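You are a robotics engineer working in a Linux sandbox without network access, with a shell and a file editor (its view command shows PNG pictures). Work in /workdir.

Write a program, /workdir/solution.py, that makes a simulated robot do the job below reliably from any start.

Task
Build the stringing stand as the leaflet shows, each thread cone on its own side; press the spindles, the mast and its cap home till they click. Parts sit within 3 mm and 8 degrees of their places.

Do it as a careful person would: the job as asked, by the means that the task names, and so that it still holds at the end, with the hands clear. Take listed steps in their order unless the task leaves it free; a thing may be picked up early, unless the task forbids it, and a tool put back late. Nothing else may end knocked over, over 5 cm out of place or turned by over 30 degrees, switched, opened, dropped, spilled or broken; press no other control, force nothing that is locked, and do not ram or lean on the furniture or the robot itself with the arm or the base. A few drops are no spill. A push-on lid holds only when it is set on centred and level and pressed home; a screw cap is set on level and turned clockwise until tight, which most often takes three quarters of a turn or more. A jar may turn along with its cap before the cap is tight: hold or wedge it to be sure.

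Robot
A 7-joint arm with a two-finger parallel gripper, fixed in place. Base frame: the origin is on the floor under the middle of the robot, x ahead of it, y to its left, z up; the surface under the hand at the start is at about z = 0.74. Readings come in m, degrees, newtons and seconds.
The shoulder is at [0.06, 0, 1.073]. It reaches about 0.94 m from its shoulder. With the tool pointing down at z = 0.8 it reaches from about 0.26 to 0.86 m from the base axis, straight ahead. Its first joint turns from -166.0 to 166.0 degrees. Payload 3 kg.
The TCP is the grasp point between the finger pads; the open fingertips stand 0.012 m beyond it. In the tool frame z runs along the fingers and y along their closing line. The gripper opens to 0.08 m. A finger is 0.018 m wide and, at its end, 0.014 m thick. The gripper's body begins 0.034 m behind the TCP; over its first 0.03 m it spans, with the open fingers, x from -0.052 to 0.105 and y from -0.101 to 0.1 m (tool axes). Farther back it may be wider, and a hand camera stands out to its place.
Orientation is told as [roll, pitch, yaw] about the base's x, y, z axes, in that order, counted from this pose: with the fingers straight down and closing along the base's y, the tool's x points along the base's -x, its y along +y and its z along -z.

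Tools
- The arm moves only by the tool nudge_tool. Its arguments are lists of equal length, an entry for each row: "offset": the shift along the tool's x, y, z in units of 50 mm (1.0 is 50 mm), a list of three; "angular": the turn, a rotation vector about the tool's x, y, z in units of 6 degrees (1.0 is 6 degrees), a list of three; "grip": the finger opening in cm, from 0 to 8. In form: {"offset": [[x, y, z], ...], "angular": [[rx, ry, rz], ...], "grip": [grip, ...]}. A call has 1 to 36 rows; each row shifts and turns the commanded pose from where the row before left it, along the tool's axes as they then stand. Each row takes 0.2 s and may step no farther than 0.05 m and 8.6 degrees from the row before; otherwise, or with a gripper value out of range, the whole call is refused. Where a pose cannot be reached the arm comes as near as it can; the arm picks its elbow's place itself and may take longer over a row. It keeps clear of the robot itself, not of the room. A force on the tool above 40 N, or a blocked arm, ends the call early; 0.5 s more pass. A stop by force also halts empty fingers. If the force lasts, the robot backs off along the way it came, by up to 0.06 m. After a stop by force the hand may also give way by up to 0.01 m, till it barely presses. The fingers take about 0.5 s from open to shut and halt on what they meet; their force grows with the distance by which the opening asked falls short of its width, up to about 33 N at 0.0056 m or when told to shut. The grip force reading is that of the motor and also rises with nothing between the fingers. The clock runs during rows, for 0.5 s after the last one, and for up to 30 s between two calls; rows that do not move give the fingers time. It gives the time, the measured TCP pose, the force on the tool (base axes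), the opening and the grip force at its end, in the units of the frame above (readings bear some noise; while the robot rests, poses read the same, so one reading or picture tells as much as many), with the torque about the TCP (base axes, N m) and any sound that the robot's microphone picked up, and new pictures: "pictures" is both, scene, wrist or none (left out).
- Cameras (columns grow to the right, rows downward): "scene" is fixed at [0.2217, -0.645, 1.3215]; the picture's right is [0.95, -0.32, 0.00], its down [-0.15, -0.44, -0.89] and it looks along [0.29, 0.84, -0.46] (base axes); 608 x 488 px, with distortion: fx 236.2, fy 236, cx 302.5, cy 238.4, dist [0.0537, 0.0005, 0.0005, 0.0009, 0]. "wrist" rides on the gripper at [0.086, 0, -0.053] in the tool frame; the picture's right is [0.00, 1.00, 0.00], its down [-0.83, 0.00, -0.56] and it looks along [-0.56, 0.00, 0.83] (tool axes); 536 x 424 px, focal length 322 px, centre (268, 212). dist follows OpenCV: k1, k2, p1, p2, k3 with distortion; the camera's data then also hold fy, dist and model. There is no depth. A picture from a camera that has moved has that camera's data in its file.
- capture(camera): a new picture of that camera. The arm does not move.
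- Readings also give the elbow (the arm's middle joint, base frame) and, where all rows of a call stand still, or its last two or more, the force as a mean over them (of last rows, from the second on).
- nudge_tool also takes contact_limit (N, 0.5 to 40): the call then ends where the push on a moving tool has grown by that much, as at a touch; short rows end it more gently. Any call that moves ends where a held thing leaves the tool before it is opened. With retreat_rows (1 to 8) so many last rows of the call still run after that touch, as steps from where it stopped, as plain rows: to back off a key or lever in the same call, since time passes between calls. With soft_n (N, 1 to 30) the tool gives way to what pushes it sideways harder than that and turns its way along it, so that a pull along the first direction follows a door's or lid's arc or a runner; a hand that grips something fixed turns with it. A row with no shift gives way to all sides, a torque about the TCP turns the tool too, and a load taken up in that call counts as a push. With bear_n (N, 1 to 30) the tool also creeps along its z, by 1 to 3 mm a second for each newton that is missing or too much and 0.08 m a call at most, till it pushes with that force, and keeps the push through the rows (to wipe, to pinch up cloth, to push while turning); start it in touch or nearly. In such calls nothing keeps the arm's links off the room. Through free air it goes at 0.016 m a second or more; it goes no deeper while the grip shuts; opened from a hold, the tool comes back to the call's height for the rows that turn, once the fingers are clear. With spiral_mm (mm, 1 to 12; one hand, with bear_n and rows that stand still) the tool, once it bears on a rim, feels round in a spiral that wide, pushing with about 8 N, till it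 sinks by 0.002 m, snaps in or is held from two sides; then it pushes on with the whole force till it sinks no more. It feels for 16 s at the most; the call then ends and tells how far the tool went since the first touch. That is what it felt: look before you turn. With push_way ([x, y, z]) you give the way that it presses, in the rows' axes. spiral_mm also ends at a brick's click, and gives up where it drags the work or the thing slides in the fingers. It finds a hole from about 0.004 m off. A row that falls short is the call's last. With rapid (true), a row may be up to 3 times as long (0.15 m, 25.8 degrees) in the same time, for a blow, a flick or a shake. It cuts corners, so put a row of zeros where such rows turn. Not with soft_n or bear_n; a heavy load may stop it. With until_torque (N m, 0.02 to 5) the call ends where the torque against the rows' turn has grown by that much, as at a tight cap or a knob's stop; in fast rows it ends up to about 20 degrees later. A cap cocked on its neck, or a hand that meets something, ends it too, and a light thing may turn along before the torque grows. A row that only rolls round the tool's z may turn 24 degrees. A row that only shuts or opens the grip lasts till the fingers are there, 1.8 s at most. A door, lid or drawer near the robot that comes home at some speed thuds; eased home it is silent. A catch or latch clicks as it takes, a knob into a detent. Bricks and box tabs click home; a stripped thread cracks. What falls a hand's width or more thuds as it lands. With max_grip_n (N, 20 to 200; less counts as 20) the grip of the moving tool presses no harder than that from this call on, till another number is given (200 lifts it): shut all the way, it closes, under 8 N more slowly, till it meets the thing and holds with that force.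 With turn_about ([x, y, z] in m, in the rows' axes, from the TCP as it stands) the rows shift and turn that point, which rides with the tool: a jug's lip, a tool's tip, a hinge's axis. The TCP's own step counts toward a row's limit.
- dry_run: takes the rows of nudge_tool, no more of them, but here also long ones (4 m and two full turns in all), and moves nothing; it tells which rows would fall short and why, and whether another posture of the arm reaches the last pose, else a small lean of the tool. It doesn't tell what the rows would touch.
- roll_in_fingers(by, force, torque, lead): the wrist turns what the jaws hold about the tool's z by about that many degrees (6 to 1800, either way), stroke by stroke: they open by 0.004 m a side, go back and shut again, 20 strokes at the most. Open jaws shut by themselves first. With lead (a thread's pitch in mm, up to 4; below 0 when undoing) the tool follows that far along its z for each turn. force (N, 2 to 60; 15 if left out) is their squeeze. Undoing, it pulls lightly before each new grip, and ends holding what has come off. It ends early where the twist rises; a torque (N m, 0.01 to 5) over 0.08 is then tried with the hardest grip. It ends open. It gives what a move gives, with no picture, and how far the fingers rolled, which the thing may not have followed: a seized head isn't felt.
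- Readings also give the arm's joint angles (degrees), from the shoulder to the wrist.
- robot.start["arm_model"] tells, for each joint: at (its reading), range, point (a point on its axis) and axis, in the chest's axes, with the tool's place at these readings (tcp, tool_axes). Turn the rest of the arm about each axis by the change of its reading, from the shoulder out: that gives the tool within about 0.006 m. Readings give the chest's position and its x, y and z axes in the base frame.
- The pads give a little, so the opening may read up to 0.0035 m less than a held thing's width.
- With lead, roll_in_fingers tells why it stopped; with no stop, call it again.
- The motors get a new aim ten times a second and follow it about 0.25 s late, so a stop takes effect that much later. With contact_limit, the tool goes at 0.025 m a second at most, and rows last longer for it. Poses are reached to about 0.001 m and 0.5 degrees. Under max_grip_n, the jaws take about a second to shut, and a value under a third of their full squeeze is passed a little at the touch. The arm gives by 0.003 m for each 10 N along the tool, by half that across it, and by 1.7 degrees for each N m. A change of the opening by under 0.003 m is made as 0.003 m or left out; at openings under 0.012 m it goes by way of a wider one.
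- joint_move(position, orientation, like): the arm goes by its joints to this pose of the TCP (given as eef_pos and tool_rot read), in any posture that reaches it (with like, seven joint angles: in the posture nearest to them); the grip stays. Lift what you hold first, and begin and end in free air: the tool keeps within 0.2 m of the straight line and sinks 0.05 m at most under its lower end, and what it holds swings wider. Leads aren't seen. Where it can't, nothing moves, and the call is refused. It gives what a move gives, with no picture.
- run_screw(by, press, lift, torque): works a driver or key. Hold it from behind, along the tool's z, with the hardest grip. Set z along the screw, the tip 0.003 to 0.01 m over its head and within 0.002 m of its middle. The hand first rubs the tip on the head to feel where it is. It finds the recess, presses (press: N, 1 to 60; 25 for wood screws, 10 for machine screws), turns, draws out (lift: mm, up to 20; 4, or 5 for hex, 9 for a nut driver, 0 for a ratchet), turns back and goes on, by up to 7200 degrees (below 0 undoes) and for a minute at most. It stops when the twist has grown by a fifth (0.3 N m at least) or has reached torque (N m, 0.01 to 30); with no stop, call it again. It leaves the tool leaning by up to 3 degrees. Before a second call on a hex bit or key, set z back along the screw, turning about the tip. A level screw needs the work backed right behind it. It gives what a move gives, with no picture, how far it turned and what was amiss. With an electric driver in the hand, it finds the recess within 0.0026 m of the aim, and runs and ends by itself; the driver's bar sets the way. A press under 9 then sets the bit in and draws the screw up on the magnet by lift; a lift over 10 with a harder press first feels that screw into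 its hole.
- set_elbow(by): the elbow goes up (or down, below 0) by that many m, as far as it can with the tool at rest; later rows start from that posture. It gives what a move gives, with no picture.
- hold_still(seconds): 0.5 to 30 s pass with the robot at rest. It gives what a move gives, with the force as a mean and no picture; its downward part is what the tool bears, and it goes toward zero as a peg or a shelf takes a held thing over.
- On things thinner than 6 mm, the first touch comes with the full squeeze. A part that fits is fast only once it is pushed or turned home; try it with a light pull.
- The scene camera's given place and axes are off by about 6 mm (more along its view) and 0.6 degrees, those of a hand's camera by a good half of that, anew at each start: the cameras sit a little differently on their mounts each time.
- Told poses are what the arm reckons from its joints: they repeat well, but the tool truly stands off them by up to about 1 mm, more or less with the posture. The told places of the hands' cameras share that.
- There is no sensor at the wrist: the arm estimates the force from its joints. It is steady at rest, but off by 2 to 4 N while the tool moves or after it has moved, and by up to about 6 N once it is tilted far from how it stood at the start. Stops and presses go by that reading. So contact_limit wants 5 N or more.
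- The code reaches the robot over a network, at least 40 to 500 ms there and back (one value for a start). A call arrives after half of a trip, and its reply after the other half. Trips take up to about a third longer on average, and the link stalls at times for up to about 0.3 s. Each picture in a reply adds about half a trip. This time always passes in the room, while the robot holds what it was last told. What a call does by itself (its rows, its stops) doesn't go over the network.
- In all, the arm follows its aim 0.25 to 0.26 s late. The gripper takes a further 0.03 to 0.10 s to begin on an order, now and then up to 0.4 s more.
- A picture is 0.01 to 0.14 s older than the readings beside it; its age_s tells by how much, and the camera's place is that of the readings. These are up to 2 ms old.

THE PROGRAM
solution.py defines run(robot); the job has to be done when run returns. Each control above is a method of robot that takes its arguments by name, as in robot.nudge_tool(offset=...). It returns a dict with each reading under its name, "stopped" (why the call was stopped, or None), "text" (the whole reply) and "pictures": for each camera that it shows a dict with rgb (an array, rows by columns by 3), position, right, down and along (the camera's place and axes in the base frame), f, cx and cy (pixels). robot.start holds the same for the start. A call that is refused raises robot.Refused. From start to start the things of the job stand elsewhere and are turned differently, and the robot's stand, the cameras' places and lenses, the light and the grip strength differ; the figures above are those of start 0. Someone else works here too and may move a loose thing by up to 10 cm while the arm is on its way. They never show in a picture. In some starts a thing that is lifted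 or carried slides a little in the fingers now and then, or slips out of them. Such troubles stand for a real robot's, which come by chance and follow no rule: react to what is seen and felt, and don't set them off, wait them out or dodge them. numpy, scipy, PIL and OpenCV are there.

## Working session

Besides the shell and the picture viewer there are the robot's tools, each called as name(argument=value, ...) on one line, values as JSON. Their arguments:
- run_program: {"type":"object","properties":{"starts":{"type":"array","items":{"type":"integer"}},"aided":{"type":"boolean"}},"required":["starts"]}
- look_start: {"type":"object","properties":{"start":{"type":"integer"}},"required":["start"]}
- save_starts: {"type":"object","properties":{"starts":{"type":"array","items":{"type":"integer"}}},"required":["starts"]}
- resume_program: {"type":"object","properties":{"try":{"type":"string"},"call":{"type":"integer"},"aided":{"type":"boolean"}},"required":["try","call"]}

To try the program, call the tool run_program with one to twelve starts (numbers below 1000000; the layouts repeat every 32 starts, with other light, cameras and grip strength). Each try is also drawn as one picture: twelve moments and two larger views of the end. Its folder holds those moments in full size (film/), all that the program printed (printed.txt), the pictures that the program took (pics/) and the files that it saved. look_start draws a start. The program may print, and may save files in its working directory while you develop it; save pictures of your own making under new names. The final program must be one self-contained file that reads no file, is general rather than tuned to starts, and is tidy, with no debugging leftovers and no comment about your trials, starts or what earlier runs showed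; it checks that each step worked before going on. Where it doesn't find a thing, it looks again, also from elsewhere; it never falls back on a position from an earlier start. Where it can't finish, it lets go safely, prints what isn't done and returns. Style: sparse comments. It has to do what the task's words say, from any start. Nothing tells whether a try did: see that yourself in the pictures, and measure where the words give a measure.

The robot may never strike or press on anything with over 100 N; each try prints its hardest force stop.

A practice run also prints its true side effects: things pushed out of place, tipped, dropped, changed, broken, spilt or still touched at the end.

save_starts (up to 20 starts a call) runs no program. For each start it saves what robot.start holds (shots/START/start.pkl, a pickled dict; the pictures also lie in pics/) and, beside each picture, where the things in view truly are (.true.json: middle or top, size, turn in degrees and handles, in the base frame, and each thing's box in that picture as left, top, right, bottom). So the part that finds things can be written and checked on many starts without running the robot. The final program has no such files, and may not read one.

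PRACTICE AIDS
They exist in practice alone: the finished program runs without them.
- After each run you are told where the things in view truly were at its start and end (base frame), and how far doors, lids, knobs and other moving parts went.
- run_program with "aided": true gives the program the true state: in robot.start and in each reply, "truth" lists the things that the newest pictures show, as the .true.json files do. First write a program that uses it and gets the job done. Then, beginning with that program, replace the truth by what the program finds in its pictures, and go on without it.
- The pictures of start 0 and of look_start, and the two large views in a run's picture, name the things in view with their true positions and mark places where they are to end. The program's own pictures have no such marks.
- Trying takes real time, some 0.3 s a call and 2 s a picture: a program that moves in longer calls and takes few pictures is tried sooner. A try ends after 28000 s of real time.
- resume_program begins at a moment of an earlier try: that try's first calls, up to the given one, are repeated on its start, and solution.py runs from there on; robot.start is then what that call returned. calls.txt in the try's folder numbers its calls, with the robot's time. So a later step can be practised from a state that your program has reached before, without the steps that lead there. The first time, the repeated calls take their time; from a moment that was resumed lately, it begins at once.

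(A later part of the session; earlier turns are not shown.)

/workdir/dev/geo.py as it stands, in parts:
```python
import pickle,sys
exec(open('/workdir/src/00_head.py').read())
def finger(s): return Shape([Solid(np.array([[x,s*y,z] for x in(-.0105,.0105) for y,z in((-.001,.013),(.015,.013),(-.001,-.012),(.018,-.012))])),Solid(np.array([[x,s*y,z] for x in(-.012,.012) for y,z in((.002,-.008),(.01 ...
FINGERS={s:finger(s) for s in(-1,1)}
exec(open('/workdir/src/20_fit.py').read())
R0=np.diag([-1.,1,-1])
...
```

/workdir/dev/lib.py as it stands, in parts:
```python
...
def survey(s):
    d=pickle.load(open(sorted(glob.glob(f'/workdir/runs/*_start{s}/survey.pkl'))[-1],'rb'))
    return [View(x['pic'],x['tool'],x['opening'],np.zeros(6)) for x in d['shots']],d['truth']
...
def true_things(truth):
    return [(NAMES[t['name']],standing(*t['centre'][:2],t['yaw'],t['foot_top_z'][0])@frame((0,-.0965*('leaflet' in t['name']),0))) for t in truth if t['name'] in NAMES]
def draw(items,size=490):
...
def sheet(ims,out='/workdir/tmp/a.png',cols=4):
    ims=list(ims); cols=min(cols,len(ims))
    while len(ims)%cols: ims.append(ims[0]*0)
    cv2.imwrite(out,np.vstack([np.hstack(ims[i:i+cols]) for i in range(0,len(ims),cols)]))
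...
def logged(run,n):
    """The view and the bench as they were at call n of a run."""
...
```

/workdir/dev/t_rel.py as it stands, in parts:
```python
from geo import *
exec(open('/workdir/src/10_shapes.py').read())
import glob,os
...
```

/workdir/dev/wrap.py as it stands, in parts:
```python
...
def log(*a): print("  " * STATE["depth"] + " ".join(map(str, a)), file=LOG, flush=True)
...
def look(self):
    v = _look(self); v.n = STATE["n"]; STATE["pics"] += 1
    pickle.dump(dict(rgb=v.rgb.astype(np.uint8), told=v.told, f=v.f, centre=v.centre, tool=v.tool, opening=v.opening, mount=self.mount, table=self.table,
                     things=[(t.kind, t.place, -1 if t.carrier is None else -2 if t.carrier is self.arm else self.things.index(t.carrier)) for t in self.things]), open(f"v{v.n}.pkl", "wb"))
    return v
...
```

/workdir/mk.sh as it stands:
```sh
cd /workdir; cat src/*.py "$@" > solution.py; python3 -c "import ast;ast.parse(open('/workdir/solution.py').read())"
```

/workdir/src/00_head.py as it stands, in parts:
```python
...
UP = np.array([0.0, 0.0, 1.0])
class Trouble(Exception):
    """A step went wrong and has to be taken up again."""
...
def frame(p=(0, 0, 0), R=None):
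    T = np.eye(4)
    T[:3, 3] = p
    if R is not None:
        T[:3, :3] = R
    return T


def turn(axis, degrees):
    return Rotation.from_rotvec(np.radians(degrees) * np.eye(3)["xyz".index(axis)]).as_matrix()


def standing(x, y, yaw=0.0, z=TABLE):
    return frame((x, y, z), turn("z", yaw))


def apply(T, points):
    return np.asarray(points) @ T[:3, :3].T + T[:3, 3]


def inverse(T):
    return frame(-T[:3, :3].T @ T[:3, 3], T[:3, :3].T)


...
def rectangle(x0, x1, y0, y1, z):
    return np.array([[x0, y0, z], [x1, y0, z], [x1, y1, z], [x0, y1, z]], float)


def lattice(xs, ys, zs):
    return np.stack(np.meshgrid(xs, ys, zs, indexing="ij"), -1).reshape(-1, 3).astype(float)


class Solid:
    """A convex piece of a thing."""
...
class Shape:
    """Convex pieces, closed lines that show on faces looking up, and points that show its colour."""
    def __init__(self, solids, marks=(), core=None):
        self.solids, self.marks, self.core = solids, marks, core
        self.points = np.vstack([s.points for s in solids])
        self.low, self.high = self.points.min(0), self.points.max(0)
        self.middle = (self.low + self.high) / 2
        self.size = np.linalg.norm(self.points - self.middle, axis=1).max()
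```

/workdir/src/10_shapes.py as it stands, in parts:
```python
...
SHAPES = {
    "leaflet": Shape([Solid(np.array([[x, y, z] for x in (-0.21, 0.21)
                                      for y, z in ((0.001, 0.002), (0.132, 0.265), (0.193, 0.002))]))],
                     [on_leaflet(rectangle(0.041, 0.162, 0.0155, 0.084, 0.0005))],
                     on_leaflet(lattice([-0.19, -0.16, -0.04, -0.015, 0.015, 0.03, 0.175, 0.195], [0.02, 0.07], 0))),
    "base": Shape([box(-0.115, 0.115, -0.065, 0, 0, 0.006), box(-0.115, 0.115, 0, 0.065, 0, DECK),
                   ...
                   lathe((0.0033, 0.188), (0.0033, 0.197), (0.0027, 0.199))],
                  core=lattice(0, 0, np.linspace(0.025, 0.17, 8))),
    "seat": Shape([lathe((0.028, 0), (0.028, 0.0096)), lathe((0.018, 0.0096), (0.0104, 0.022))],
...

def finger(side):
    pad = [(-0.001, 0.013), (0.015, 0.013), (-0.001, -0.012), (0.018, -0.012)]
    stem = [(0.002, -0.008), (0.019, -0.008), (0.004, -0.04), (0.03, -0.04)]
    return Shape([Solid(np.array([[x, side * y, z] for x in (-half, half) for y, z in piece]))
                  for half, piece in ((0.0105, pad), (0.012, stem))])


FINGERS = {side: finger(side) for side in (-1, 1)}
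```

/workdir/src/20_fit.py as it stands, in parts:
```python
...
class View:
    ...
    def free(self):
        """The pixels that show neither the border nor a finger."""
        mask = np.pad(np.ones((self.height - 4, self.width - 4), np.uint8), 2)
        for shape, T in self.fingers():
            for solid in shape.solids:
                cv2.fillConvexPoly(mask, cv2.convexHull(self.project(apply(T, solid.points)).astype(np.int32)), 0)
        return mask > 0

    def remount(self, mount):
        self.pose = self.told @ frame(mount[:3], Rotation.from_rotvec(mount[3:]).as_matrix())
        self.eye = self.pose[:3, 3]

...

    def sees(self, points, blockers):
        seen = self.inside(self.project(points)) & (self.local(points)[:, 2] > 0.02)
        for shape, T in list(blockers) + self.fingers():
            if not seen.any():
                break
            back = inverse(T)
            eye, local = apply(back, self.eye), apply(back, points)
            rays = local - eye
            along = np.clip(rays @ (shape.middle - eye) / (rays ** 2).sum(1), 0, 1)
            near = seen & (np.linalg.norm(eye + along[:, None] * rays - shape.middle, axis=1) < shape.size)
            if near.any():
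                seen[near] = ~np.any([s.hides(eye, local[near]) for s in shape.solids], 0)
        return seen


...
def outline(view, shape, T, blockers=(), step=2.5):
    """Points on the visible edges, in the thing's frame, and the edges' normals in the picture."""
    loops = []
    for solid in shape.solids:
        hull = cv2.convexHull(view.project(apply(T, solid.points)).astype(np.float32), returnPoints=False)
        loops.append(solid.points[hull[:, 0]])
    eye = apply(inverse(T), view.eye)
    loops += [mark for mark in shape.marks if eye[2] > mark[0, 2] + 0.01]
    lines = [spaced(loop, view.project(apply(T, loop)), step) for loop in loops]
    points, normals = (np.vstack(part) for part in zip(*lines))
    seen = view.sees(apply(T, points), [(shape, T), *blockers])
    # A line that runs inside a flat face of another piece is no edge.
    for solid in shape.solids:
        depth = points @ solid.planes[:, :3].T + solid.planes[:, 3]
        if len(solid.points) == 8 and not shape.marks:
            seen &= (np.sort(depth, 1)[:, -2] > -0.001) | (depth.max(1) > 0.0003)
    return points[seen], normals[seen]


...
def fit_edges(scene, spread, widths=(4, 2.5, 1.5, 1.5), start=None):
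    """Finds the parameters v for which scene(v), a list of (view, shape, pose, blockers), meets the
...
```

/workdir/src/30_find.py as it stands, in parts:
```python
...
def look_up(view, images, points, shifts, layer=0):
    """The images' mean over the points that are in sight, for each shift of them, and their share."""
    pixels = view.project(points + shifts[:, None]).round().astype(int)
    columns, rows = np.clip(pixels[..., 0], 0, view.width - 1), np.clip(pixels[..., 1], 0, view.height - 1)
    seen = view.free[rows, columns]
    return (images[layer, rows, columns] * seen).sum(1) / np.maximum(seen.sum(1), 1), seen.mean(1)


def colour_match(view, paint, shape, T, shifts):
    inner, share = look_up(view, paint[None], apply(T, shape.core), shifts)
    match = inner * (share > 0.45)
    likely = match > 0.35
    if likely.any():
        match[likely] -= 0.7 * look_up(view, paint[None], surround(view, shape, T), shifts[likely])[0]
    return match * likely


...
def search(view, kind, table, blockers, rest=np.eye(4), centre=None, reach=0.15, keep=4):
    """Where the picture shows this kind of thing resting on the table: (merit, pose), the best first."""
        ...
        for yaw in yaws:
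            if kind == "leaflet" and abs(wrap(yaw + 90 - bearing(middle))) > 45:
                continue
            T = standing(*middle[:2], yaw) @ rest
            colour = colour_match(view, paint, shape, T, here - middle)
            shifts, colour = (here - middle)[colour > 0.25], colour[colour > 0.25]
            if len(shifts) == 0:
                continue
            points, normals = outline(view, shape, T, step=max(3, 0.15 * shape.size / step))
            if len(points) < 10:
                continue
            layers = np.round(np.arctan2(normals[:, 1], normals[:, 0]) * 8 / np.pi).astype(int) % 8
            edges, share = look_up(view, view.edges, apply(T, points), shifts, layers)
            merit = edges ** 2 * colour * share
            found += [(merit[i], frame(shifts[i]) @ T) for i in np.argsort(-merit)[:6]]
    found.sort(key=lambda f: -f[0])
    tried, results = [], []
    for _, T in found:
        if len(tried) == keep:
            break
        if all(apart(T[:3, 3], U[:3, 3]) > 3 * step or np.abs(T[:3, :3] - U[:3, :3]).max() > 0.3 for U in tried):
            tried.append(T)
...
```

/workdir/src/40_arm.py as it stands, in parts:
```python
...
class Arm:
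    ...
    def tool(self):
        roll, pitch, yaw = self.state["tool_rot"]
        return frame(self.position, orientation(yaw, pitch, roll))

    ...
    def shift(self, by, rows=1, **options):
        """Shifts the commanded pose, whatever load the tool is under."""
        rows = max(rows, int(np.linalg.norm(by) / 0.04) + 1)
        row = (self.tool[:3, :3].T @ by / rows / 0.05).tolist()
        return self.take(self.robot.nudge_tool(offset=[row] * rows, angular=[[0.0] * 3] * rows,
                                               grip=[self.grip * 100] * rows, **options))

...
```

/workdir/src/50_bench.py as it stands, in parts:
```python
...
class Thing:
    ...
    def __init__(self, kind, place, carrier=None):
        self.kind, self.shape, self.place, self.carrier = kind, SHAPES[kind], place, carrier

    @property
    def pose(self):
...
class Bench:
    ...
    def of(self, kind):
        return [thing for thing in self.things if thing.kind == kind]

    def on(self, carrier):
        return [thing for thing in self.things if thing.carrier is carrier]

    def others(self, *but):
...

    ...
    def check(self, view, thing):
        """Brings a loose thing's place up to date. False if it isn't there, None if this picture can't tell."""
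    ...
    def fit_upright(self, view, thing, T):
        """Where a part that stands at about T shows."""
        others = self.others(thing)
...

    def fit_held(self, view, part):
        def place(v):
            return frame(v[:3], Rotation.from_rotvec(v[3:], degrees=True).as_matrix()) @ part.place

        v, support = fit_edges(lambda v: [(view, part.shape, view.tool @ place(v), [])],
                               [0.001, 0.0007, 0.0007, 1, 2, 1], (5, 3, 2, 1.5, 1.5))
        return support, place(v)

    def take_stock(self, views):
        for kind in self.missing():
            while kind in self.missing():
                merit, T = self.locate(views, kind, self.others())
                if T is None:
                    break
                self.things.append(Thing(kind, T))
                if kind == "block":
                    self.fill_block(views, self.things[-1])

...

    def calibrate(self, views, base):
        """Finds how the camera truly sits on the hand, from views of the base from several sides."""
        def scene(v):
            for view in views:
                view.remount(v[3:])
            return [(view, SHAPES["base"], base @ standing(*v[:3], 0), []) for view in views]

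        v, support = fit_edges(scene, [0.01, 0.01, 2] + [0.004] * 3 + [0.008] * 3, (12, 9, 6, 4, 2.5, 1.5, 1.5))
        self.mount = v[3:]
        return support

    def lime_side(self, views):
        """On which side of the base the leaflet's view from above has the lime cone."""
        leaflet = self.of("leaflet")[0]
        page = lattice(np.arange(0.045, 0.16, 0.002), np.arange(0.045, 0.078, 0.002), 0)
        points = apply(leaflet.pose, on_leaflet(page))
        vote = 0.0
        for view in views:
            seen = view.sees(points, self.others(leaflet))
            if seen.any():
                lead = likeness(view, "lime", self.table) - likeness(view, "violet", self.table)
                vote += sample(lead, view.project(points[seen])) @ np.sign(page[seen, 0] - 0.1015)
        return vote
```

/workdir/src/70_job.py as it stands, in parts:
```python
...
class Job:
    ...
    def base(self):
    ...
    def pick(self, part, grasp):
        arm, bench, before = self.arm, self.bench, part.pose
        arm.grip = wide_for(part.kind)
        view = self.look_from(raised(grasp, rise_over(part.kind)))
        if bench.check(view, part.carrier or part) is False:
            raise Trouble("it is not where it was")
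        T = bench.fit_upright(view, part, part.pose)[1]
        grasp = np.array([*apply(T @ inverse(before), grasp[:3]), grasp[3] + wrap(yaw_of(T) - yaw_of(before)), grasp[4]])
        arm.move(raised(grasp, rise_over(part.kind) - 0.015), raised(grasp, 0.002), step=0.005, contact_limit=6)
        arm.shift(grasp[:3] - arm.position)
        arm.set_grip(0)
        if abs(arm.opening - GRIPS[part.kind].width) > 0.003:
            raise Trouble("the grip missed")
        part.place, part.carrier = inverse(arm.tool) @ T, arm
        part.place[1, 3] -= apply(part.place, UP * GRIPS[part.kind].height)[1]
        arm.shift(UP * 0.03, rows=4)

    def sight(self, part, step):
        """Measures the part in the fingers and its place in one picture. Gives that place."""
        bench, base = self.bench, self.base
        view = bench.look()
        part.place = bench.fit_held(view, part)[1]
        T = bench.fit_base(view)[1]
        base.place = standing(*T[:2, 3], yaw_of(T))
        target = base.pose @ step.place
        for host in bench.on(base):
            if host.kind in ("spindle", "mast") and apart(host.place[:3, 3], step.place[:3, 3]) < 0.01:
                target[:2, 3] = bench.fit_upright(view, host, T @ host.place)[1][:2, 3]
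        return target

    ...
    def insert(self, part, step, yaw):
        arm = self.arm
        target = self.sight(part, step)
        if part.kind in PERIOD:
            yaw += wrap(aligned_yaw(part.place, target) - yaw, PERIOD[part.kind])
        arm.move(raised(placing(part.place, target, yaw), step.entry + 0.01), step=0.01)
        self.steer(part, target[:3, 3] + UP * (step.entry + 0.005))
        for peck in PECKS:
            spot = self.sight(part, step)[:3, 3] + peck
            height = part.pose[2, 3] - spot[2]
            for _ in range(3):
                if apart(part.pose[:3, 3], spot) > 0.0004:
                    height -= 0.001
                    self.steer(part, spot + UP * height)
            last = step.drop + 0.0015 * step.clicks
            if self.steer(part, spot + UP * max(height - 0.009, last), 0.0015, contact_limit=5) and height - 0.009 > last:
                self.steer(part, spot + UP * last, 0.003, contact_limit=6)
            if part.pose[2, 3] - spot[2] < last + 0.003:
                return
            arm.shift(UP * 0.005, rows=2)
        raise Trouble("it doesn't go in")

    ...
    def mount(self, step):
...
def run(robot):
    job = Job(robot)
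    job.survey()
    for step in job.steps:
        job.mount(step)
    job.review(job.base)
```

```bash
cd /workdir; python3 - <<'E'
p='src/00_head.py'; s=open(p).read()
s=s.replace("self.points = np.vstack([s.points for s in solids])","self.points = np.vstack([s.points for s in solids] or marks)")
open(p,'w').write(s)
p='src/10_shapes.py'; s=open(p).read()
a=s.index("def finger(side):")
s=s[:a]+'''def finger(side):
    """A finger's pieces, in the tool's axes from the face of its pad."""
    pad = [(0, 0.0114), (0.014, 0.0114), (0, -0.004), (0.0078, -0.004), (0.0135, -0.004)]
    stem = [(0.0082, -0.004), (0.0145, -0.004), (0.017, -0.022), (0.026, -0.022), (0.017, -0.04), (0.028, -0.04)]
    return Shape([Solid(np.array([[x, side * y, z] for x in (-0.009, front) for y, z in piece]))
                  for front, piece in ((0.0074, pad), (0.0083, stem))])


def pad_borders(side):
    """The lines that bound a finger's black pad, in the tool's axes turned over."""
    lines = [[(7.4, 1.5, 11.5), (7.4, 8.4, 11.5)], [(7.5, 9.35, 9.9), (7.7, 9.35, -2.7)],
             [(6.5, 7.95, -4.1), (-7.3, 7.95, -4.1)], [(-9.05, 7, -4.15), (-9.05, 1.9, -4.15)]]
    return Shape([], list(np.array(lines) * [-0.001, 0.001 * side, -0.001]))


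FINGERS = {side: finger(side) for side in (-1, 1)}
PAD_BORDERS = {side: pad_borders(side) for side in (-1, 1)}
'''
open(p,'w').write(s)
p='src/20_fit.py'; s=open(p).read()
s=s.replace('''    def sees(self''','''    def pads(self):
        return [(self, PAD_BORDERS[side], self.tool @ frame((0, side * self.opening / 2, 0), turn("y", 180)), [])
                for side in (-1, 1)]

    def sees(self''')
s=s.replace("        return mask > 0\n","        return cv2.erode(mask, np.ones((7, 7), np.uint8)) > 0\n").replace("mask = np.pad(np.ones((self.height - 4, self.width - 4), np.uint8), 2)","mask = np.pad(np.ones((self.height - 2, self.width - 2), np.uint8), 1)")
open(p,'w').write(s)
E
cat > dev/fing5.py <<'E'
exec(open('/workdir/dev/lib.py').read())
cv2.setNumThreads(1)
import re
def cal(views,B):
    b=Bench(None); b.calibrate(views,B); m0=b.mount+[0,0,.0025,0,0,0]
    def scene(v):
        for view in views: view.remount(m0+v[4:])
        return [(view, SHAPES["base"], B @ standing(*v[:4]), []) for view in views]+[p for view in views for p in view.pads()]
    v,sup=fit_edges(scene,[0.01, 0.01, 2,.004] + [0.004] * 3 + [0.008] * 3, (6, 4, 2.5, 1.5, 1.5),start=[0,0,0,-.0025,0,0,0,0,0,0])
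    return v[:4],m0+v[4:],sup
if __name__=='__main__':
  out=[]
  for s in range(32,64):
    V,tr=survey(s); B=dict(true_things(tr))['base']; v,m,sup=cal([V[2],*V[4:]],B); out.append(np.r_[v*[1e3,1e3,1,1e3],m*1e3,sup])
  out=np.array(out); print(out.mean(0).round(2),out.std(0).round(2),sep='\n'); print(out[:,3].round(1),out[:,-1].round(2))
  for run in ('016_start0','017_start1','017_start2','017_start3','017_start4'):
    ns=sorted(int(f.split('/v')[-1][:-4]) for f in glob.glob(f'/workdir/runs/{run}/v*.pkl'))
    L=open(f'/workdir/runs/{run}/log.txt').read(); cs=[int(x) for x in re.findall(r'view(\d+)',re.search('calibrate.*',L)[0])]
    B=logged(run,ns[12])[1].of('base')[0].pose
    v,m,sup=cal([logged(run,n)[0] for n in cs],B); print(run,(v*[1e3,1e3,1,1e3]).round(1),(m*1e3).round(1)); txt=''
    for n in [int(x) for x in re.findall(r'fit_base view(\d+)',L)][:12]+[int(x) for x in re.findall(r'view(\d+) base.*True',L)][:3]:
        w,b=logged(run,n); w.remount(m); mem=b.others()
        u,s=fit_edges(lambda u:[(w,SHAPES['base'],B@standing(*u),mem[2:])],[.003,.003,1,.005],(8,5,3,2,1.5),start=[0,0,0,-.002])
        txt+=' %.0f:(%.1f %.1f %.1f)'%(np.linalg.norm(w.eye-B[:3,3])*1e3,*(u[[0,1,3]]*1e3))
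    print(txt)
E
python3 dev/fing5.py
```

```text
[-0.02 -0.17  0.04 -2.45 -0.51  0.19 -0.17  3.15  0.47 -0.39  0.68]
[0.6  0.58 0.3  0.5  2.01 2.22 3.69 4.13 2.82 3.98 0.04]
[-1.6 -1.7 -2.6 -2.8 -1.3 -1.6 -2.7 -2.7 -2.2 -2.7 -3.3 -2.8 -2.2 -2.
 -2.4 -2.3 -2.1 -2.5 -2.2 -3.1 -3.  -2.8 -2.6 -3.5 -2.8 -2.7 -2.  -2.4
 -2.9 -2.4 -2.2 -2.7] [0.58 0.64 0.7  0.73 0.75 0.68 0.78 0.73 0.72 0.67 0.7  0.64 0.64 0.67
 0.67 0.67 0.69 0.72 0.7  0.65 0.65 0.71 0.68 0.62 0.65 0.67 0.66 0.72
 0.67 0.66 0.64 0.68]
016_start0 [ 0.7 -0.6 -0.1 -1.9] [ 1.4 -1.1 -6.9  5.3 -2.1  2.5]
 253:(1.6 -0.5 -2.9) 230:(1.6 -0.5 -2.7) 227:(0.6 -0.5 -1.3) 201:(0.3 -0.1 -3.0) 276:(1.4 -0.7 -3.0) 252:(1.1 -0.6 -3.2) 252:(1.5 -0.7 -1.6) 225:(0.5 -0.7 -1.9) 341:(1.2 -0.5 -2.4) 314:(1.4 -0.3 -3.0) 249:(1.4 -0.5 -2.6) 249:(1.3 -0.4 -2.7) 503:(0.7 -0.3 -3.2) 513:(0.4 0.7 -3.0) 571:(2.3 -1.0 -5.5)
017_start1 [ 1.7 -0.   0.1 -2.1] [-2.4 -3.  -0.4 -7.9  2.1  0.2]
 253:(2.8 -0.1 -3.5) 232:(3.3 -0.3 -2.8) 210:(2.6 -0.4 -1.6) 184:(2.9 -0.0 -1.7) 187:(2.6 -0.0 -2.1) 185:(2.4 -0.3 -2.1) 187:(2.6 -0.2 -1.9) 188:(2.7 -0.1 -2.3) 192:(2.6 -0.1 -2.1) 193:(2.6 -0.1 -2.2) 193:(2.6 -0.3 -2.0) 192:(2.3 -0.1 -2.0) 504:(1.7 1.0 -3.4) 522:(1.8 1.2 -3.1)
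017_start2 [ 0.5 -3.9 -0.4 -2.3] [ 2.8 -0.   7.1  0.5 -2.9  0.2]
 210:(-0.2 -2.3 -2.1) 186:(-0.1 -2.8 -2.5) 235:(-0.2 -2.8 -2.2) 210:(-0.1 -2.9 -2.3) 237:(0.2 -3.1 -2.3) 216:(0.3 -3.1 -2.4) 177:(0.1 -2.8 -2.3) 247:(-0.2 -2.9 -2.1) 223:(-0.2 -2.5 -2.0) 307:(-0.0 -3.2 -2.4) 281:(0.0 -3.0 -2.4) 322:(-0.2 -2.8 -1.5) 491:(0.1 -3.7 -2.0) 506:(0.3 -3.5 -2.1) 465:(-0.7 -4.0 -1.6)
017_start3 [-0.1 -0.7 -0.1 -2.2] [-1.2 -2.7  1.5  7.3 -0.5  2.1]
 232:(0.5 -1.1 -3.0) 209:(0.4 -1.1 -2.9) 219:(-0.1 -0.5 -2.3) 195:(0.4 -0.7 -3.0) 194:(0.0 -0.8 -2.7) 237:(-0.3 -0.9 -2.7) 212:(-0.4 -1.3 -2.7) 246:(0.1 -0.8 -2.6) 222:(0.2 -0.8 -2.9) 315:(-0.3 -0.7 -2.0) 289:(-0.4 -0.9 -2.6) 312:(0.1 -0.5 -2.7) 484:(-0.8 -0.1 -2.5) 498:(-0.8 -0.3 -2.3) 545:(-0.1 0.5 -4.8)
017_start4 [-0.4 -1.3 -0.5 -1.7] [ 0.8 -1.9  1.5  2.5  4.8  4.9]
 218:(-1.0 -0.5 -2.4) 192:(-1.0 -0.8 -2.5) 224:(-0.3 -1.3 -2.3) 199:(-0.9 -1.0 -2.1) 243:(-0.6 -1.0 -2.3) 220:(-0.7 -1.1 -2.4) 250:(-0.6 -1.5 -2.2) 226:(-0.8 -1.2 -2.2) 312:(-1.1 -1.0 -1.7) 286:(-0.9 -0.7 -2.1) 309:(-0.5 -1.2 -1.7) 285:(-0.7 -1.3 -2.1) 513:(-1.1 -0.5 -3.4) 532:(-1.9 -0.9 -4.2) 522:(-0.9 -0.2 -3.4)
```

```bash
cd /workdir; cat > dev/fing6.py <<'E'
exec(open('/workdir/dev/fing5.py').read().split("if __name__")[0])
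res={}
for s in range(32,56):
    V,tr=survey(s); th=true_things(tr); B=dict(th)['base']; v,m,sup=cal([V[2],*V[4:]],B)
    for w in V: w.remount(m)
    for k,T in th:
        if k=='leaflet': continue
        oth=[(SHAPES[kk],U) for kk,U in th if U is not T]
        vs=[w for w in V if w.sees(apply(T,SHAPES[k].core),oth).mean()>.7]
        if len(vs)<4: continue
        u,sup=fit_edges(lambda u:[(w,SHAPES[k],frame(u[:3])@T,oth) for w in vs],[.002,.002,.005],(4,3,2,1.5),start=[0,0,-.001])
        res.setdefault(k,[]).append(u*1e3)
for k,r in res.items(): print(k,len(r),np.median(r,0).round(1),np.std(r,0).round(1))
E
python3 dev/fing6.py
```

```text
base 24 [ 0.1 -0.1 -2.4] [0.5 0.6 0.4]
seat 29 [ 0.1  0.2 -2. ] [0.8 0.8 1. ]
lime 12 [-0.1  0.  -2.1] [0.8 0.7 0.5]
violet 13 [-0.1 -0.3 -2.6] [0.6 0.8 0.6]
arm 13 [ 0.1 -0.1 -2.2] [0.8 1.  1.3]
spindle 25 [-0.2  0.1 -2. ] [0.7 0.9 0.7]
cap 20 [ 0.2  0.1 -1.4] [0.6 0.9 0.8]
block 8 [ 0.4  0.1 -3.2] [1.  0.7 1.2]
mast 4 [ 0.9  0.1 -2.9] [0.5 0.8 0.5]
cup 8 [-0.2 -0.4 -3.2] [0.7 0.6 0.9]
```

```bash
cd /workdir; python3 - <<'E'
p='src/10_shapes.py'; s=open(p).read()
a=s.index("def finger(side):")
s=s[:a]+'''def finger(side):
    """A finger's pieces, in the tool's axes from the face of its pad."""
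    pad = [(0, 0.0094), (0.014, 0.0094), (0, -0.0061), (0.0078, -0.0061), (0.0135, -0.0061)]
    stem = [(0.0082, -0.0061), (0.0145, -0.0061), (0.017, -0.024), (0.026, -0.024), (0.017, -0.04), (0.028, -0.04)]
    return Shape([Solid(np.array([[x, side * y, z] for x in (-0.0076, front) for y, z in piece]))
                  for front, piece in ((0.0088, pad), (0.0096, stem))])


def pad_borders(side):
    """The lines that bound a finger's black pad, in the tool's axes turned over."""
    lines = [[(8.8, 1.5, 9.4), (8.8, 8.4, 9.4)], [(8.9, 9.35, 7.8), (9.1, 9.35, -4.8)],
             [(7.9, 7.95, -6.2), (-5.9, 7.95, -6.2)], [(-7.65, 7, -6.25), (-7.65, 1.9, -6.25)]]
    return Shape([], list(np.array(lines) * [-0.001, 0.001 * side, -0.001]))


FINGERS = {side: finger(side) for side in (-1, 1)}
PAD_BORDERS = {side: pad_borders(side) for side in (-1, 1)}
'''
open(p,'w').write(s)
p='src/50_bench.py'; s=open(p).read()
a=s.index("    def calibrate("); b=s.index("    def lime_side(")
s=s[:a]+'''    def calibrate(self, views, base):
        """Finds how the camera truly sits on the hand, from the base seen from several sides and then the fingers too."""
        def scene(v, with_pads=False):
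            for view in views:
                view.remount(v[3:])
            pads = [pad for view in views for pad in view.pads()] if with_pads else []
            return [(view, SHAPES["base"], base @ standing(*v[:3], 0), []) for view in views] + pads

        spread = [0.01, 0.01, 2] + [0.004] * 6
        v = fit_edges(scene, spread, (12, 9, 6, 4, 2.5, 1.5))[0]
        v, support = fit_edges(lambda v: scene(v, True), spread, (7, 5, 3, 2, 1.5, 1.5), start=v)
        self.mount = v[3:]
        return support

'''+s[b:]
open(p,'w').write(s)
E
cat > dev/fing7.py <<'E'
exec(open('/workdir/dev/lib.py').read())
cv2.setNumThreads(1)
out=[]
for s in range(32,64):
    V,tr=survey(s); B=dict(true_things(tr))['base']; b=Bench(None); views=[V[2],*V[4:]]; sup=b.calibrate(views,B)
    for w in V: w.remount(b.mount)
    u,_=fit_edges(lambda u:[(w,SHAPES['base'],frame(u)@B,[]) for w in views],[.002,.002,.005],(3,2,1.5))
    p,sp=fit_edges(lambda u:[(w,sh,w.tool@frame(u)@inverse(w.tool)@T,bl) for vv in V for w,sh,T,bl in vv.pads()],[.002]*3,(2,1.5))
    out.append(np.r_[u*1e3,b.mount*1e3,sup,sp,p*1e3])
out=np.array(out); np.set_printoptions(suppress=True,linewidth=200); print(out.mean(0).round(2),out.std(0).round(2),out.min(0).round(2),sep='\n')
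E
python3 dev/fing7.py
```

```text
[-0.05  0.05  0.03 -0.5  -0.01 -2.59  0.83  0.5  -0.14  0.68  0.73 -0.01  0.01  0.01]
[0.52 0.67 0.32 2.01 2.2  3.69 4.11 2.66 3.84 0.04 0.05 0.04 0.05 0.05]
[-1.74 -0.98 -0.43 -4.21 -5.17 -9.62 -9.2  -4.27 -9.41  0.59  0.65 -0.14 -0.07 -0.1 ]
```

```bash
cd /workdir; python3 - <<'E'
p='src/30_find.py'; s=open(p).read()
s=s.replace('''def colour_match(''','''def edge_match(view, shape, T, shifts, step):
    """How well a thing's outline meets the edges in the picture, for each shift, and the share in sight."""
    points, normals = outline(view, shape, T, step=step)
    if len(points) < 10:
        return np.zeros(len(shifts)), 0
    layers = np.round(np.arctan2(normals[:, 1], normals[:, 0]) * 8 / np.pi).astype(int) % 8
    return look_up(view, view.edges, apply(T, points), shifts, layers)


def colour_match(''')
a=s.index("            points, normals = outline(view, shape, T, step=max"); b=s.index("            merit = edges ** 2")
s=s[:a]+"            edges, share = edge_match(view, shape, T, shifts, max(3, 0.15 * shape.size / step))\n"+s[b:]
s+='''

def fit_in_hand(view, shape, place, slack):
    """Fits a part between the pads, starting from this place in the tool's frame."""
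    def changed(v):
        return frame(v[:3], Rotation.from_rotvec(v[3:], degrees=True).as_matrix()) @ place

    v, support = fit_edges(lambda v: [(view, shape, view.tool @ changed(v), [])],
                           [0.0008 * slack, 0.0004, 0.0005 * slack, 0.8, 1.5 * slack, 0.8], (5, 3, 2, 1.5, 1.5))
    return support, changed(v)


def slid_places(view, shape, place, keep=4):
    """Places to which a part may have slid or swung between the pads, the likeliest first."""
    offsets = lattice(np.arange(-0.012, 0.0121, 0.0012), 0, np.arange(-0.004, 0.0041, 0.001))
    found = []
    for swing in np.arange(-24, 25, 3):
        for slide in (0, 0.009, 0.018, 0.027):
            moved = frame((0, 0, slide)) @ frame(R=turn("y", swing)) @ place
            match = edge_match(view, shape, view.tool @ moved, offsets @ view.tool[:3, :3].T, 4)[0]
            found.append((match.max(), frame(offsets[match.argmax()]) @ moved))
    return [moved for _, moved in sorted(found, key=lambda f: -f[0])[:keep]]
'''
open(p,'w').write(s)
E
cat > dev/t_held.py <<'E'
exec(open('/workdir/dev/lib.py').read())
cv2.setNumThreads(1)
import re
def recal(run):
    L=open(f'/workdir/runs/{run}/log.txt').read(); cs=[int(x) for x in re.findall(r'view(\d+)',re.search('calibrate.*',L)[0])]
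    ns=sorted(int(f.split('/v')[-1][:-4]) for f in glob.glob(f'/workdir/runs/{run}/v*.pkl'))
    b=Bench(None); b.calibrate([logged(run,n)[0] for n in cs],logged(run,ns[12])[1].of('base')[0].pose); return L,b.mount
def rel(P,Q):
    D=Q@inverse(P); e=inverse(P)@Q
    return 'foot(%5.1f %5.1f %5.1f) sw%5.1f'%(*((Q[:3,3]-P[:3,3])*1e3),Rotation.from_matrix(D[:3,:3]).as_rotvec(degrees=True)[1])
if __name__=='__main__':
  ims=[]
  for run in sys.argv[1:]:
    L,m=recal(run)
    for blk in L.split('> insert')[1:]:
        n=int(re.search(r'fit_held view(\d+)',blk)[1]); v,b=logged(run,n); v.remount(m); p=b.on(b.arm)[0]; t0=time.time()
        s0,P0=fit_in_hand(v,p.shape,p.place,1)
        c=sorted((fit_in_hand(v,p.shape,Q,3) for Q in slid_places(v,p.shape,p.place)),key=lambda f:-f[0])
        print(run,n,'%-7s'%p.kind,'%.2f'%s0,rel(p.place,P0),'| %.2f'%c[0][0],rel(p.place,c[0][1]),'| %.2f'%c[1][0],rel(p.place,c[1][1]),'%.1fs'%(time.time()-t0))
        if run==sys.argv[1] or c[0][0]>s0+.05: ims+=draw([(v,p.shape,v.tool@(c[0][1] if c[0][0]>s0+.05 else P0),[])])
  sheet(ims[:12])
E
python3 dev/t_held.py 017_start2 017_start1 017_start3 017_start4 016_start0
```

```text
017_start2 28 spindle 0.61 foot(  3.3   0.8   0.9) sw  1.0 | 0.63 foot(  3.0   0.7   0.9) sw  0.1 | 0.52 foot(  1.8   0.7   1.9) sw -1.2 0.6s
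017_start2 52 spindle 0.64 foot(  3.8   0.1   1.4) sw  1.1 | 0.73 foot(  4.4   0.1   0.2) sw -0.2 | 0.72 foot(  4.3   0.1   0.3) sw -0.1 0.5s
017_start2 76 seat    0.30 foot(  1.5   0.0   0.4) sw  1.7 | 0.44 foot(  2.3   0.1   0.5) sw -0.3 | 0.44 foot(  2.3   0.1   0.5) sw -0.3 0.9s
017_start2 97 seat    0.32 foot(  2.1  -0.3   0.0) sw  0.9 | 0.45 foot(  3.4  -0.0  -0.1) sw -0.6 | 0.45 foot(  3.4  -0.0  -0.1) sw -0.6 1.0s
017_start2 114 lime    0.49 foot(  2.7   0.3  -0.4) sw  0.0 | 0.58 foot(  2.7   0.2  -0.7) sw -0.6 | 0.55 foot(  3.5   0.3  -2.4) sw -1.0 0.8s
017_start2 134 violet  0.34 foot(  3.7   0.6   0.3) sw  1.2 | 0.56 foot(  3.9   0.6  -0.5) sw -0.6 | 0.52 foot(  5.5   0.7  -3.8) sw -0.1 0.9s
017_start2 154 mast    0.52 foot(  3.4   0.4   0.9) sw  1.0 | 0.51 foot(  0.9   0.5  -0.1) sw -1.1 | 0.51 foot(  2.5   0.5   2.1) sw -0.1 0.6s
017_start2 175 arm     0.55 foot(  0.1   0.1  -0.7) sw -0.1 | 0.55 foot(  0.1   0.1  -0.8) sw -0.3 | 0.55 foot(  0.1   0.1  -0.8) sw -0.3 0.8s
017_start2 195 cap     0.48 foot(  2.0  -0.1   1.0) sw  0.6 | 0.49 foot(  2.0  -0.1   1.0) sw  0.5 | 0.49 foot(  1.9  -0.1   1.0) sw  0.5 0.6s
017_start1 24 spindle 0.71 foot( -0.6   0.1  -0.9) sw -0.1 | 0.73 foot( -0.3   0.1  -1.3) sw -0.3 | 0.71 foot(  2.4   0.1  -3.8) sw  1.8 0.6s
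017_start1 45 spindle 0.50 foot(  2.6   0.3   0.9) sw  2.1 | 0.69 foot( -5.0   0.5  15.4) sw -0.2 | 0.44 foot(  6.1   0.4   7.6) sw 14.2 0.5s
017_start3 32 spindle 0.64 foot(  0.6   0.2   0.2) sw -0.3 | 0.65 foot(  0.8   0.2  -0.3) sw -0.8 | 0.65 foot(  1.0   0.2  -0.7) sw -1.2 0.6s
017_start3 56 spindle 0.65 foot(  1.0   0.5   0.4) sw -0.1 | 0.66 foot(  1.2   0.5  -0.1) sw -0.8 | 0.65 foot(  1.3   0.5  -0.4) sw -1.1 0.5s
017_start3 84 seat    0.48 foot(  0.8  -0.2   0.1) sw -0.6 | 0.48 foot(  0.8  -0.2   0.1) sw -0.6 | 0.48 foot(  0.8  -0.2   0.1) sw -0.6 1.0s
017_start3 103 seat    0.45 foot(  0.4   0.2  -0.1) sw -0.1 | 0.46 foot(  0.4   0.2  -0.1) sw -0.1 | 0.45 foot(  0.4   0.2  -0.1) sw -0.1 1.1s
017_start3 121 lime    0.61 foot( -1.0   0.3  -1.0) sw -0.7 | 0.62 foot( -1.0   0.3  -1.2) sw -0.8 | 0.62 foot( -0.4   0.2  -2.5) sw -1.4 1.0s
017_start3 141 violet  0.51 foot(  1.4  -0.1  -0.7) sw -0.3 | 0.60 foot(  1.3  -0.1  -0.7) sw -0.8 | 0.52 foot(  2.2  -0.0  -2.8) sw -1.3 0.8s
017_start3 160 mast    0.46 foot( -0.6   0.8   0.0) sw -0.1 | 0.56 foot(  1.0   0.7  -1.3) sw  2.2 | 0.53 foot( -1.9   1.0   2.4) sw  0.1 0.6s
017_start3 181 arm     0.58 foot(  1.2  -0.0  -0.2) sw -0.5 | 0.60 foot(  1.1  -0.1   0.6) sw -0.1 | 0.59 foot(  1.2   0.0  -0.7) sw -1.0 0.6s
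017_start3 200 cap     0.52 foot(  0.6  -0.0   0.9) sw  0.6 | 0.52 foot(  0.4  -0.0   1.1) sw  0.7 | 0.52 foot(  0.4  -0.0   1.1) sw  0.8 0.5s
017_start4 28 spindle 0.60 foot(  0.9   0.2   0.0) sw  0.3 | 0.61 foot(  1.1   0.2  -0.6) sw -0.3 | 0.60 foot(  0.9   0.2   0.1) sw  0.3 0.5s
017_start4 49 spindle 0.67 foot(  0.8   0.1  -0.2) sw  0.0 | 0.69 foot(  1.1   0.2  -0.7) sw -0.3 | 0.67 foot(  0.7   0.1  -0.1) sw  0.1 0.5s
017_start4 73 seat    0.44 foot(  0.1  -0.0  -0.5) sw -0.6 | 0.44 foot(  0.1  -0.0  -0.4) sw -0.7 | 0.44 foot(  0.2  -0.0  -0.5) sw -0.6 0.8s
017_start4 90 seat    0.44 foot(  1.4  -0.2  -0.8) sw  0.8 | 0.45 foot(  1.7  -0.1  -1.0) sw  1.6 | 0.45 foot(  1.6  -0.2  -0.9) sw  1.3 0.9s
017_start4 107 lime    0.60 foot(  0.7   0.6  -1.2) sw -0.5 | 0.62 foot(  1.4   0.6  -2.8) sw -1.2 | 0.61 foot(  0.9   0.6  -1.5) sw -0.6 0.9s
017_start4 124 violet  0.60 foot(  0.6  -0.1  -1.2) sw -0.6 | 0.62 foot(  0.7  -0.1  -1.5) sw -0.7 | 0.61 foot(  0.8  -0.1  -1.5) sw -0.7 1.0s
017_start4 143 mast    0.51 foot(  0.8   0.8   0.3) sw  0.3 | 0.53 foot( -1.2   0.7  -0.9) sw -1.6 | 0.52 foot(  0.6   0.8   0.3) sw -0.6 0.8s
017_start4 164 arm     0.39 foot(  0.6   0.1   0.6) sw  1.0 | 0.60 foot(  2.0   0.0  -0.1) sw -0.5 | 0.60 foot(  1.9   0.0   0.0) sw -0.4 0.7s
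017_start4 208 cap     0.53 foot(  0.1  -0.2   0.5) sw  0.5 | 0.53 foot( -0.1  -0.2   0.6) sw  0.6 | 0.53 foot( -0.1  -0.2   0.6) sw  0.6 0.5s
016_start0 32 spindle 0.68 foot(  0.9  -0.3   0.3) sw  0.2 | 0.68 foot(  1.2  -0.3  -0.1) sw -0.1 | 0.66 foot(  0.5  -0.3   1.0) sw  0.6 0.6s
016_start0 62 spindle 0.59 foot(  1.1  -0.2   0.1) sw  0.1 | 0.60 foot(  1.4  -0.2  -0.4) sw -0.2 | 0.56 foot(  0.7  -0.2   0.6) sw  0.4 0.6s
016_start0 95 seat    0.48 foot(  1.0   0.1   0.1) sw -0.3 | 0.48 foot(  1.0   0.1   0.1) sw -0.4 | 0.48 foot(  1.1   0.1   0.1) sw -0.2 0.9s
016_start0 118 seat    0.50 foot(  0.6   0.2   0.2) sw -0.3 | 0.50 foot(  0.7   0.2   0.1) sw -0.2 | 0.50 foot(  0.6   0.2   0.2) sw -0.4 0.9s
016_start0 143 lime    0.54 foot(  0.8   0.3  -0.8) sw -0.6 | 0.55 foot(  0.9   0.3  -1.0) sw -0.6 | 0.43 foot(  3.4   0.3  -4.9) sw  2.3 0.7s
```

View /workdir/tmp/a.png

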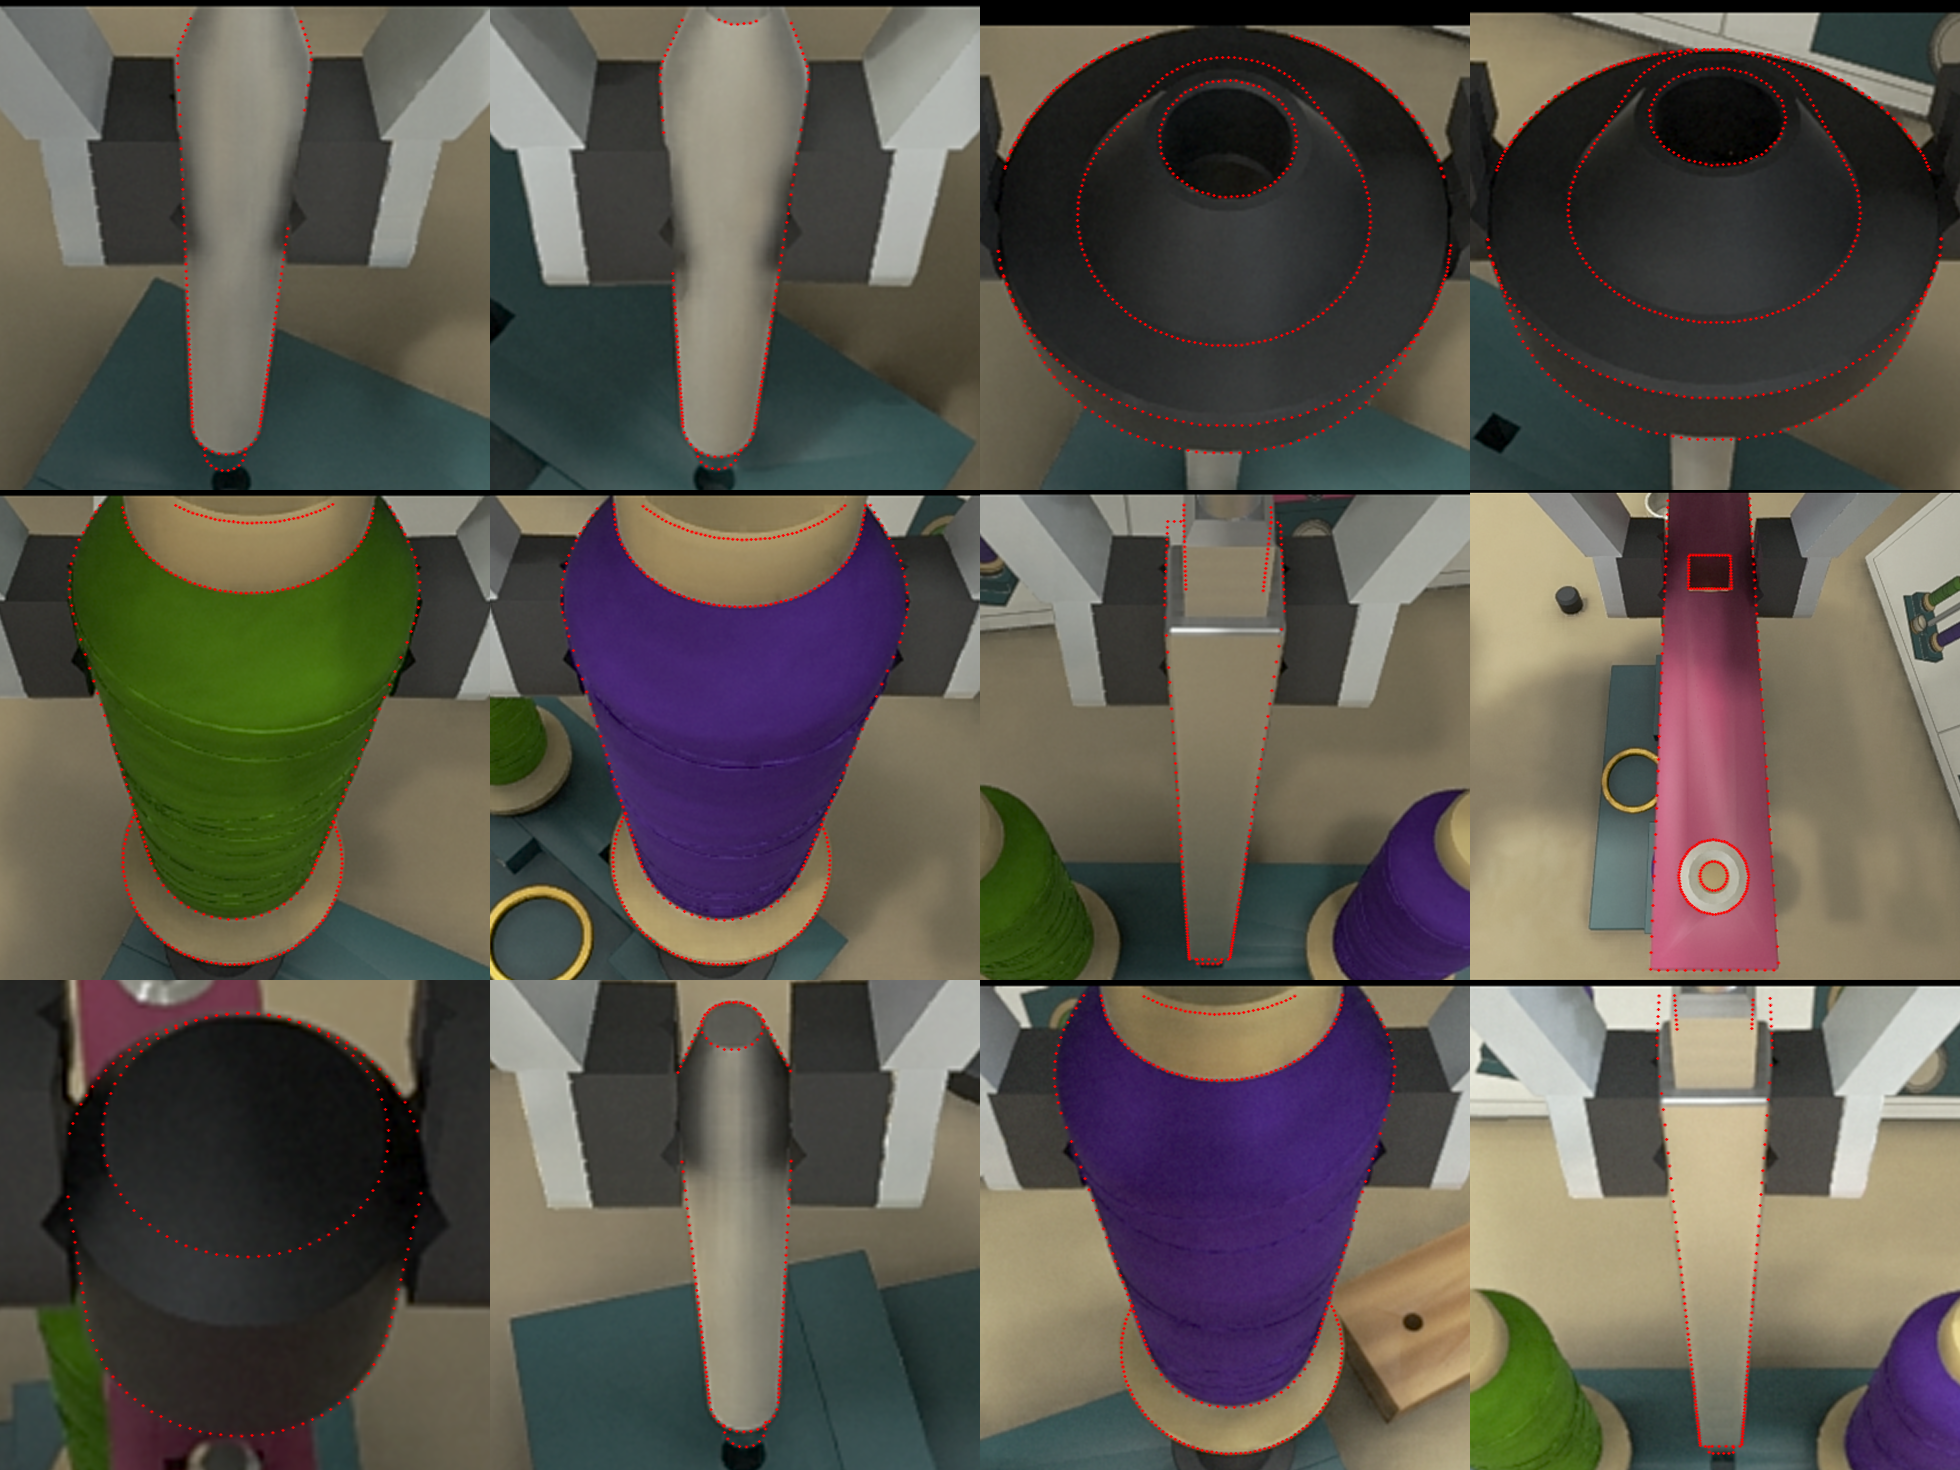

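```bash
cd /workdir; python3 - <<'E'
p='src/50_bench.py'; s=open(p).read()
a=s.index("    def fit_held("); b=s.index("    def take_stock(")
s=s[:a]+'''    def fit_held(self, view, part):
        """Brings the place of a part in the fingers up to date; it may have slid or swung."""
        support, part.place = fit_in_hand(view, part.shape, part.gripped, 1)
        better, place = max((fit_in_hand(view, part.shape, start, 3) for start in slid_places(view, part.shape, part.place)),
                            key=lambda fit: fit[0])
        if better > support + 0.07:
            support, part.place, part.gripped = better, place, place
        return support, part.place

'''+s[b:]
s=s.replace("""        self.kind, self.shape, self.place, self.carrier = kind, SHAPES[kind], place, carrier
""","""        self.kind, self.shape, self.place, self.carrier = kind, SHAPES[kind], place, carrier
        self.gripped = None
""")
open(p,'w').write(s)
p='src/70_job.py'; s=open(p).read()
s=s.replace('''        if bench.check(view, part.carrier or part) is False:
            raise Trouble("it is not where it was")
        T = bench.fit_upright(view, part, part.pose)[1]
''','''        bench.check(view, part.carrier or part)
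        support, T = bench.fit_upright(view, part, part.pose)
        if support < 0.25:
            raise Trouble("it is not where it was")
''')
s=s.replace("        arm.shift(UP * 0.03, rows=4)","        part.gripped = part.place\n        arm.shift(UP * 0.03, rows=4)")
s=s.replace("        part.place = bench.fit_held(view, part)[1]\n","        bench.fit_held(view, part)\n")
s=s.replace("step.entry + 0.01), step=0.01)","step.entry + 0.01), step=0.005, contact_limit=5)")
s=s.replace('''    for step in job.steps:
        job.mount(step)
''','''    for step in job.steps:
        for _ in range(2):
            try:
                job.mount(step)
                break
            except Trouble as trouble:
                print(step.name, trouble)
                if job.held:
                    job.bench.look()
                    job.arm.shift(UP * 0.1)
                    job.bench.look()
                    return
        else:
            return
''')
open(p,'w').write(s)
p='src/10_shapes.py'; s=open(p).read()
s=s.replace("""                  core=lattice(0, 0, np.linspace(0.025, 0.17, 8))),""","""                  [rectangle(-0.0074, 0.0074, -0.0074, 0.0074, 0.178), rectangle(-0.0048, 0.0048, -0.0048, 0.0048, 0.188)],
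                  lattice(0, 0, np.linspace(0.025, 0.17, 8))),""")
open(p,'w').write(s)
p='src/20_fit.py'; s=open(p).read()
a=s.index("    # A line that runs inside"); b=s.index("    return points[seen], normals[seen]")
s=s[:a]+s[b:]
open(p,'w').write(s)
E
sh mk.sh dev/wrap.py
```

```text
(no output)
```

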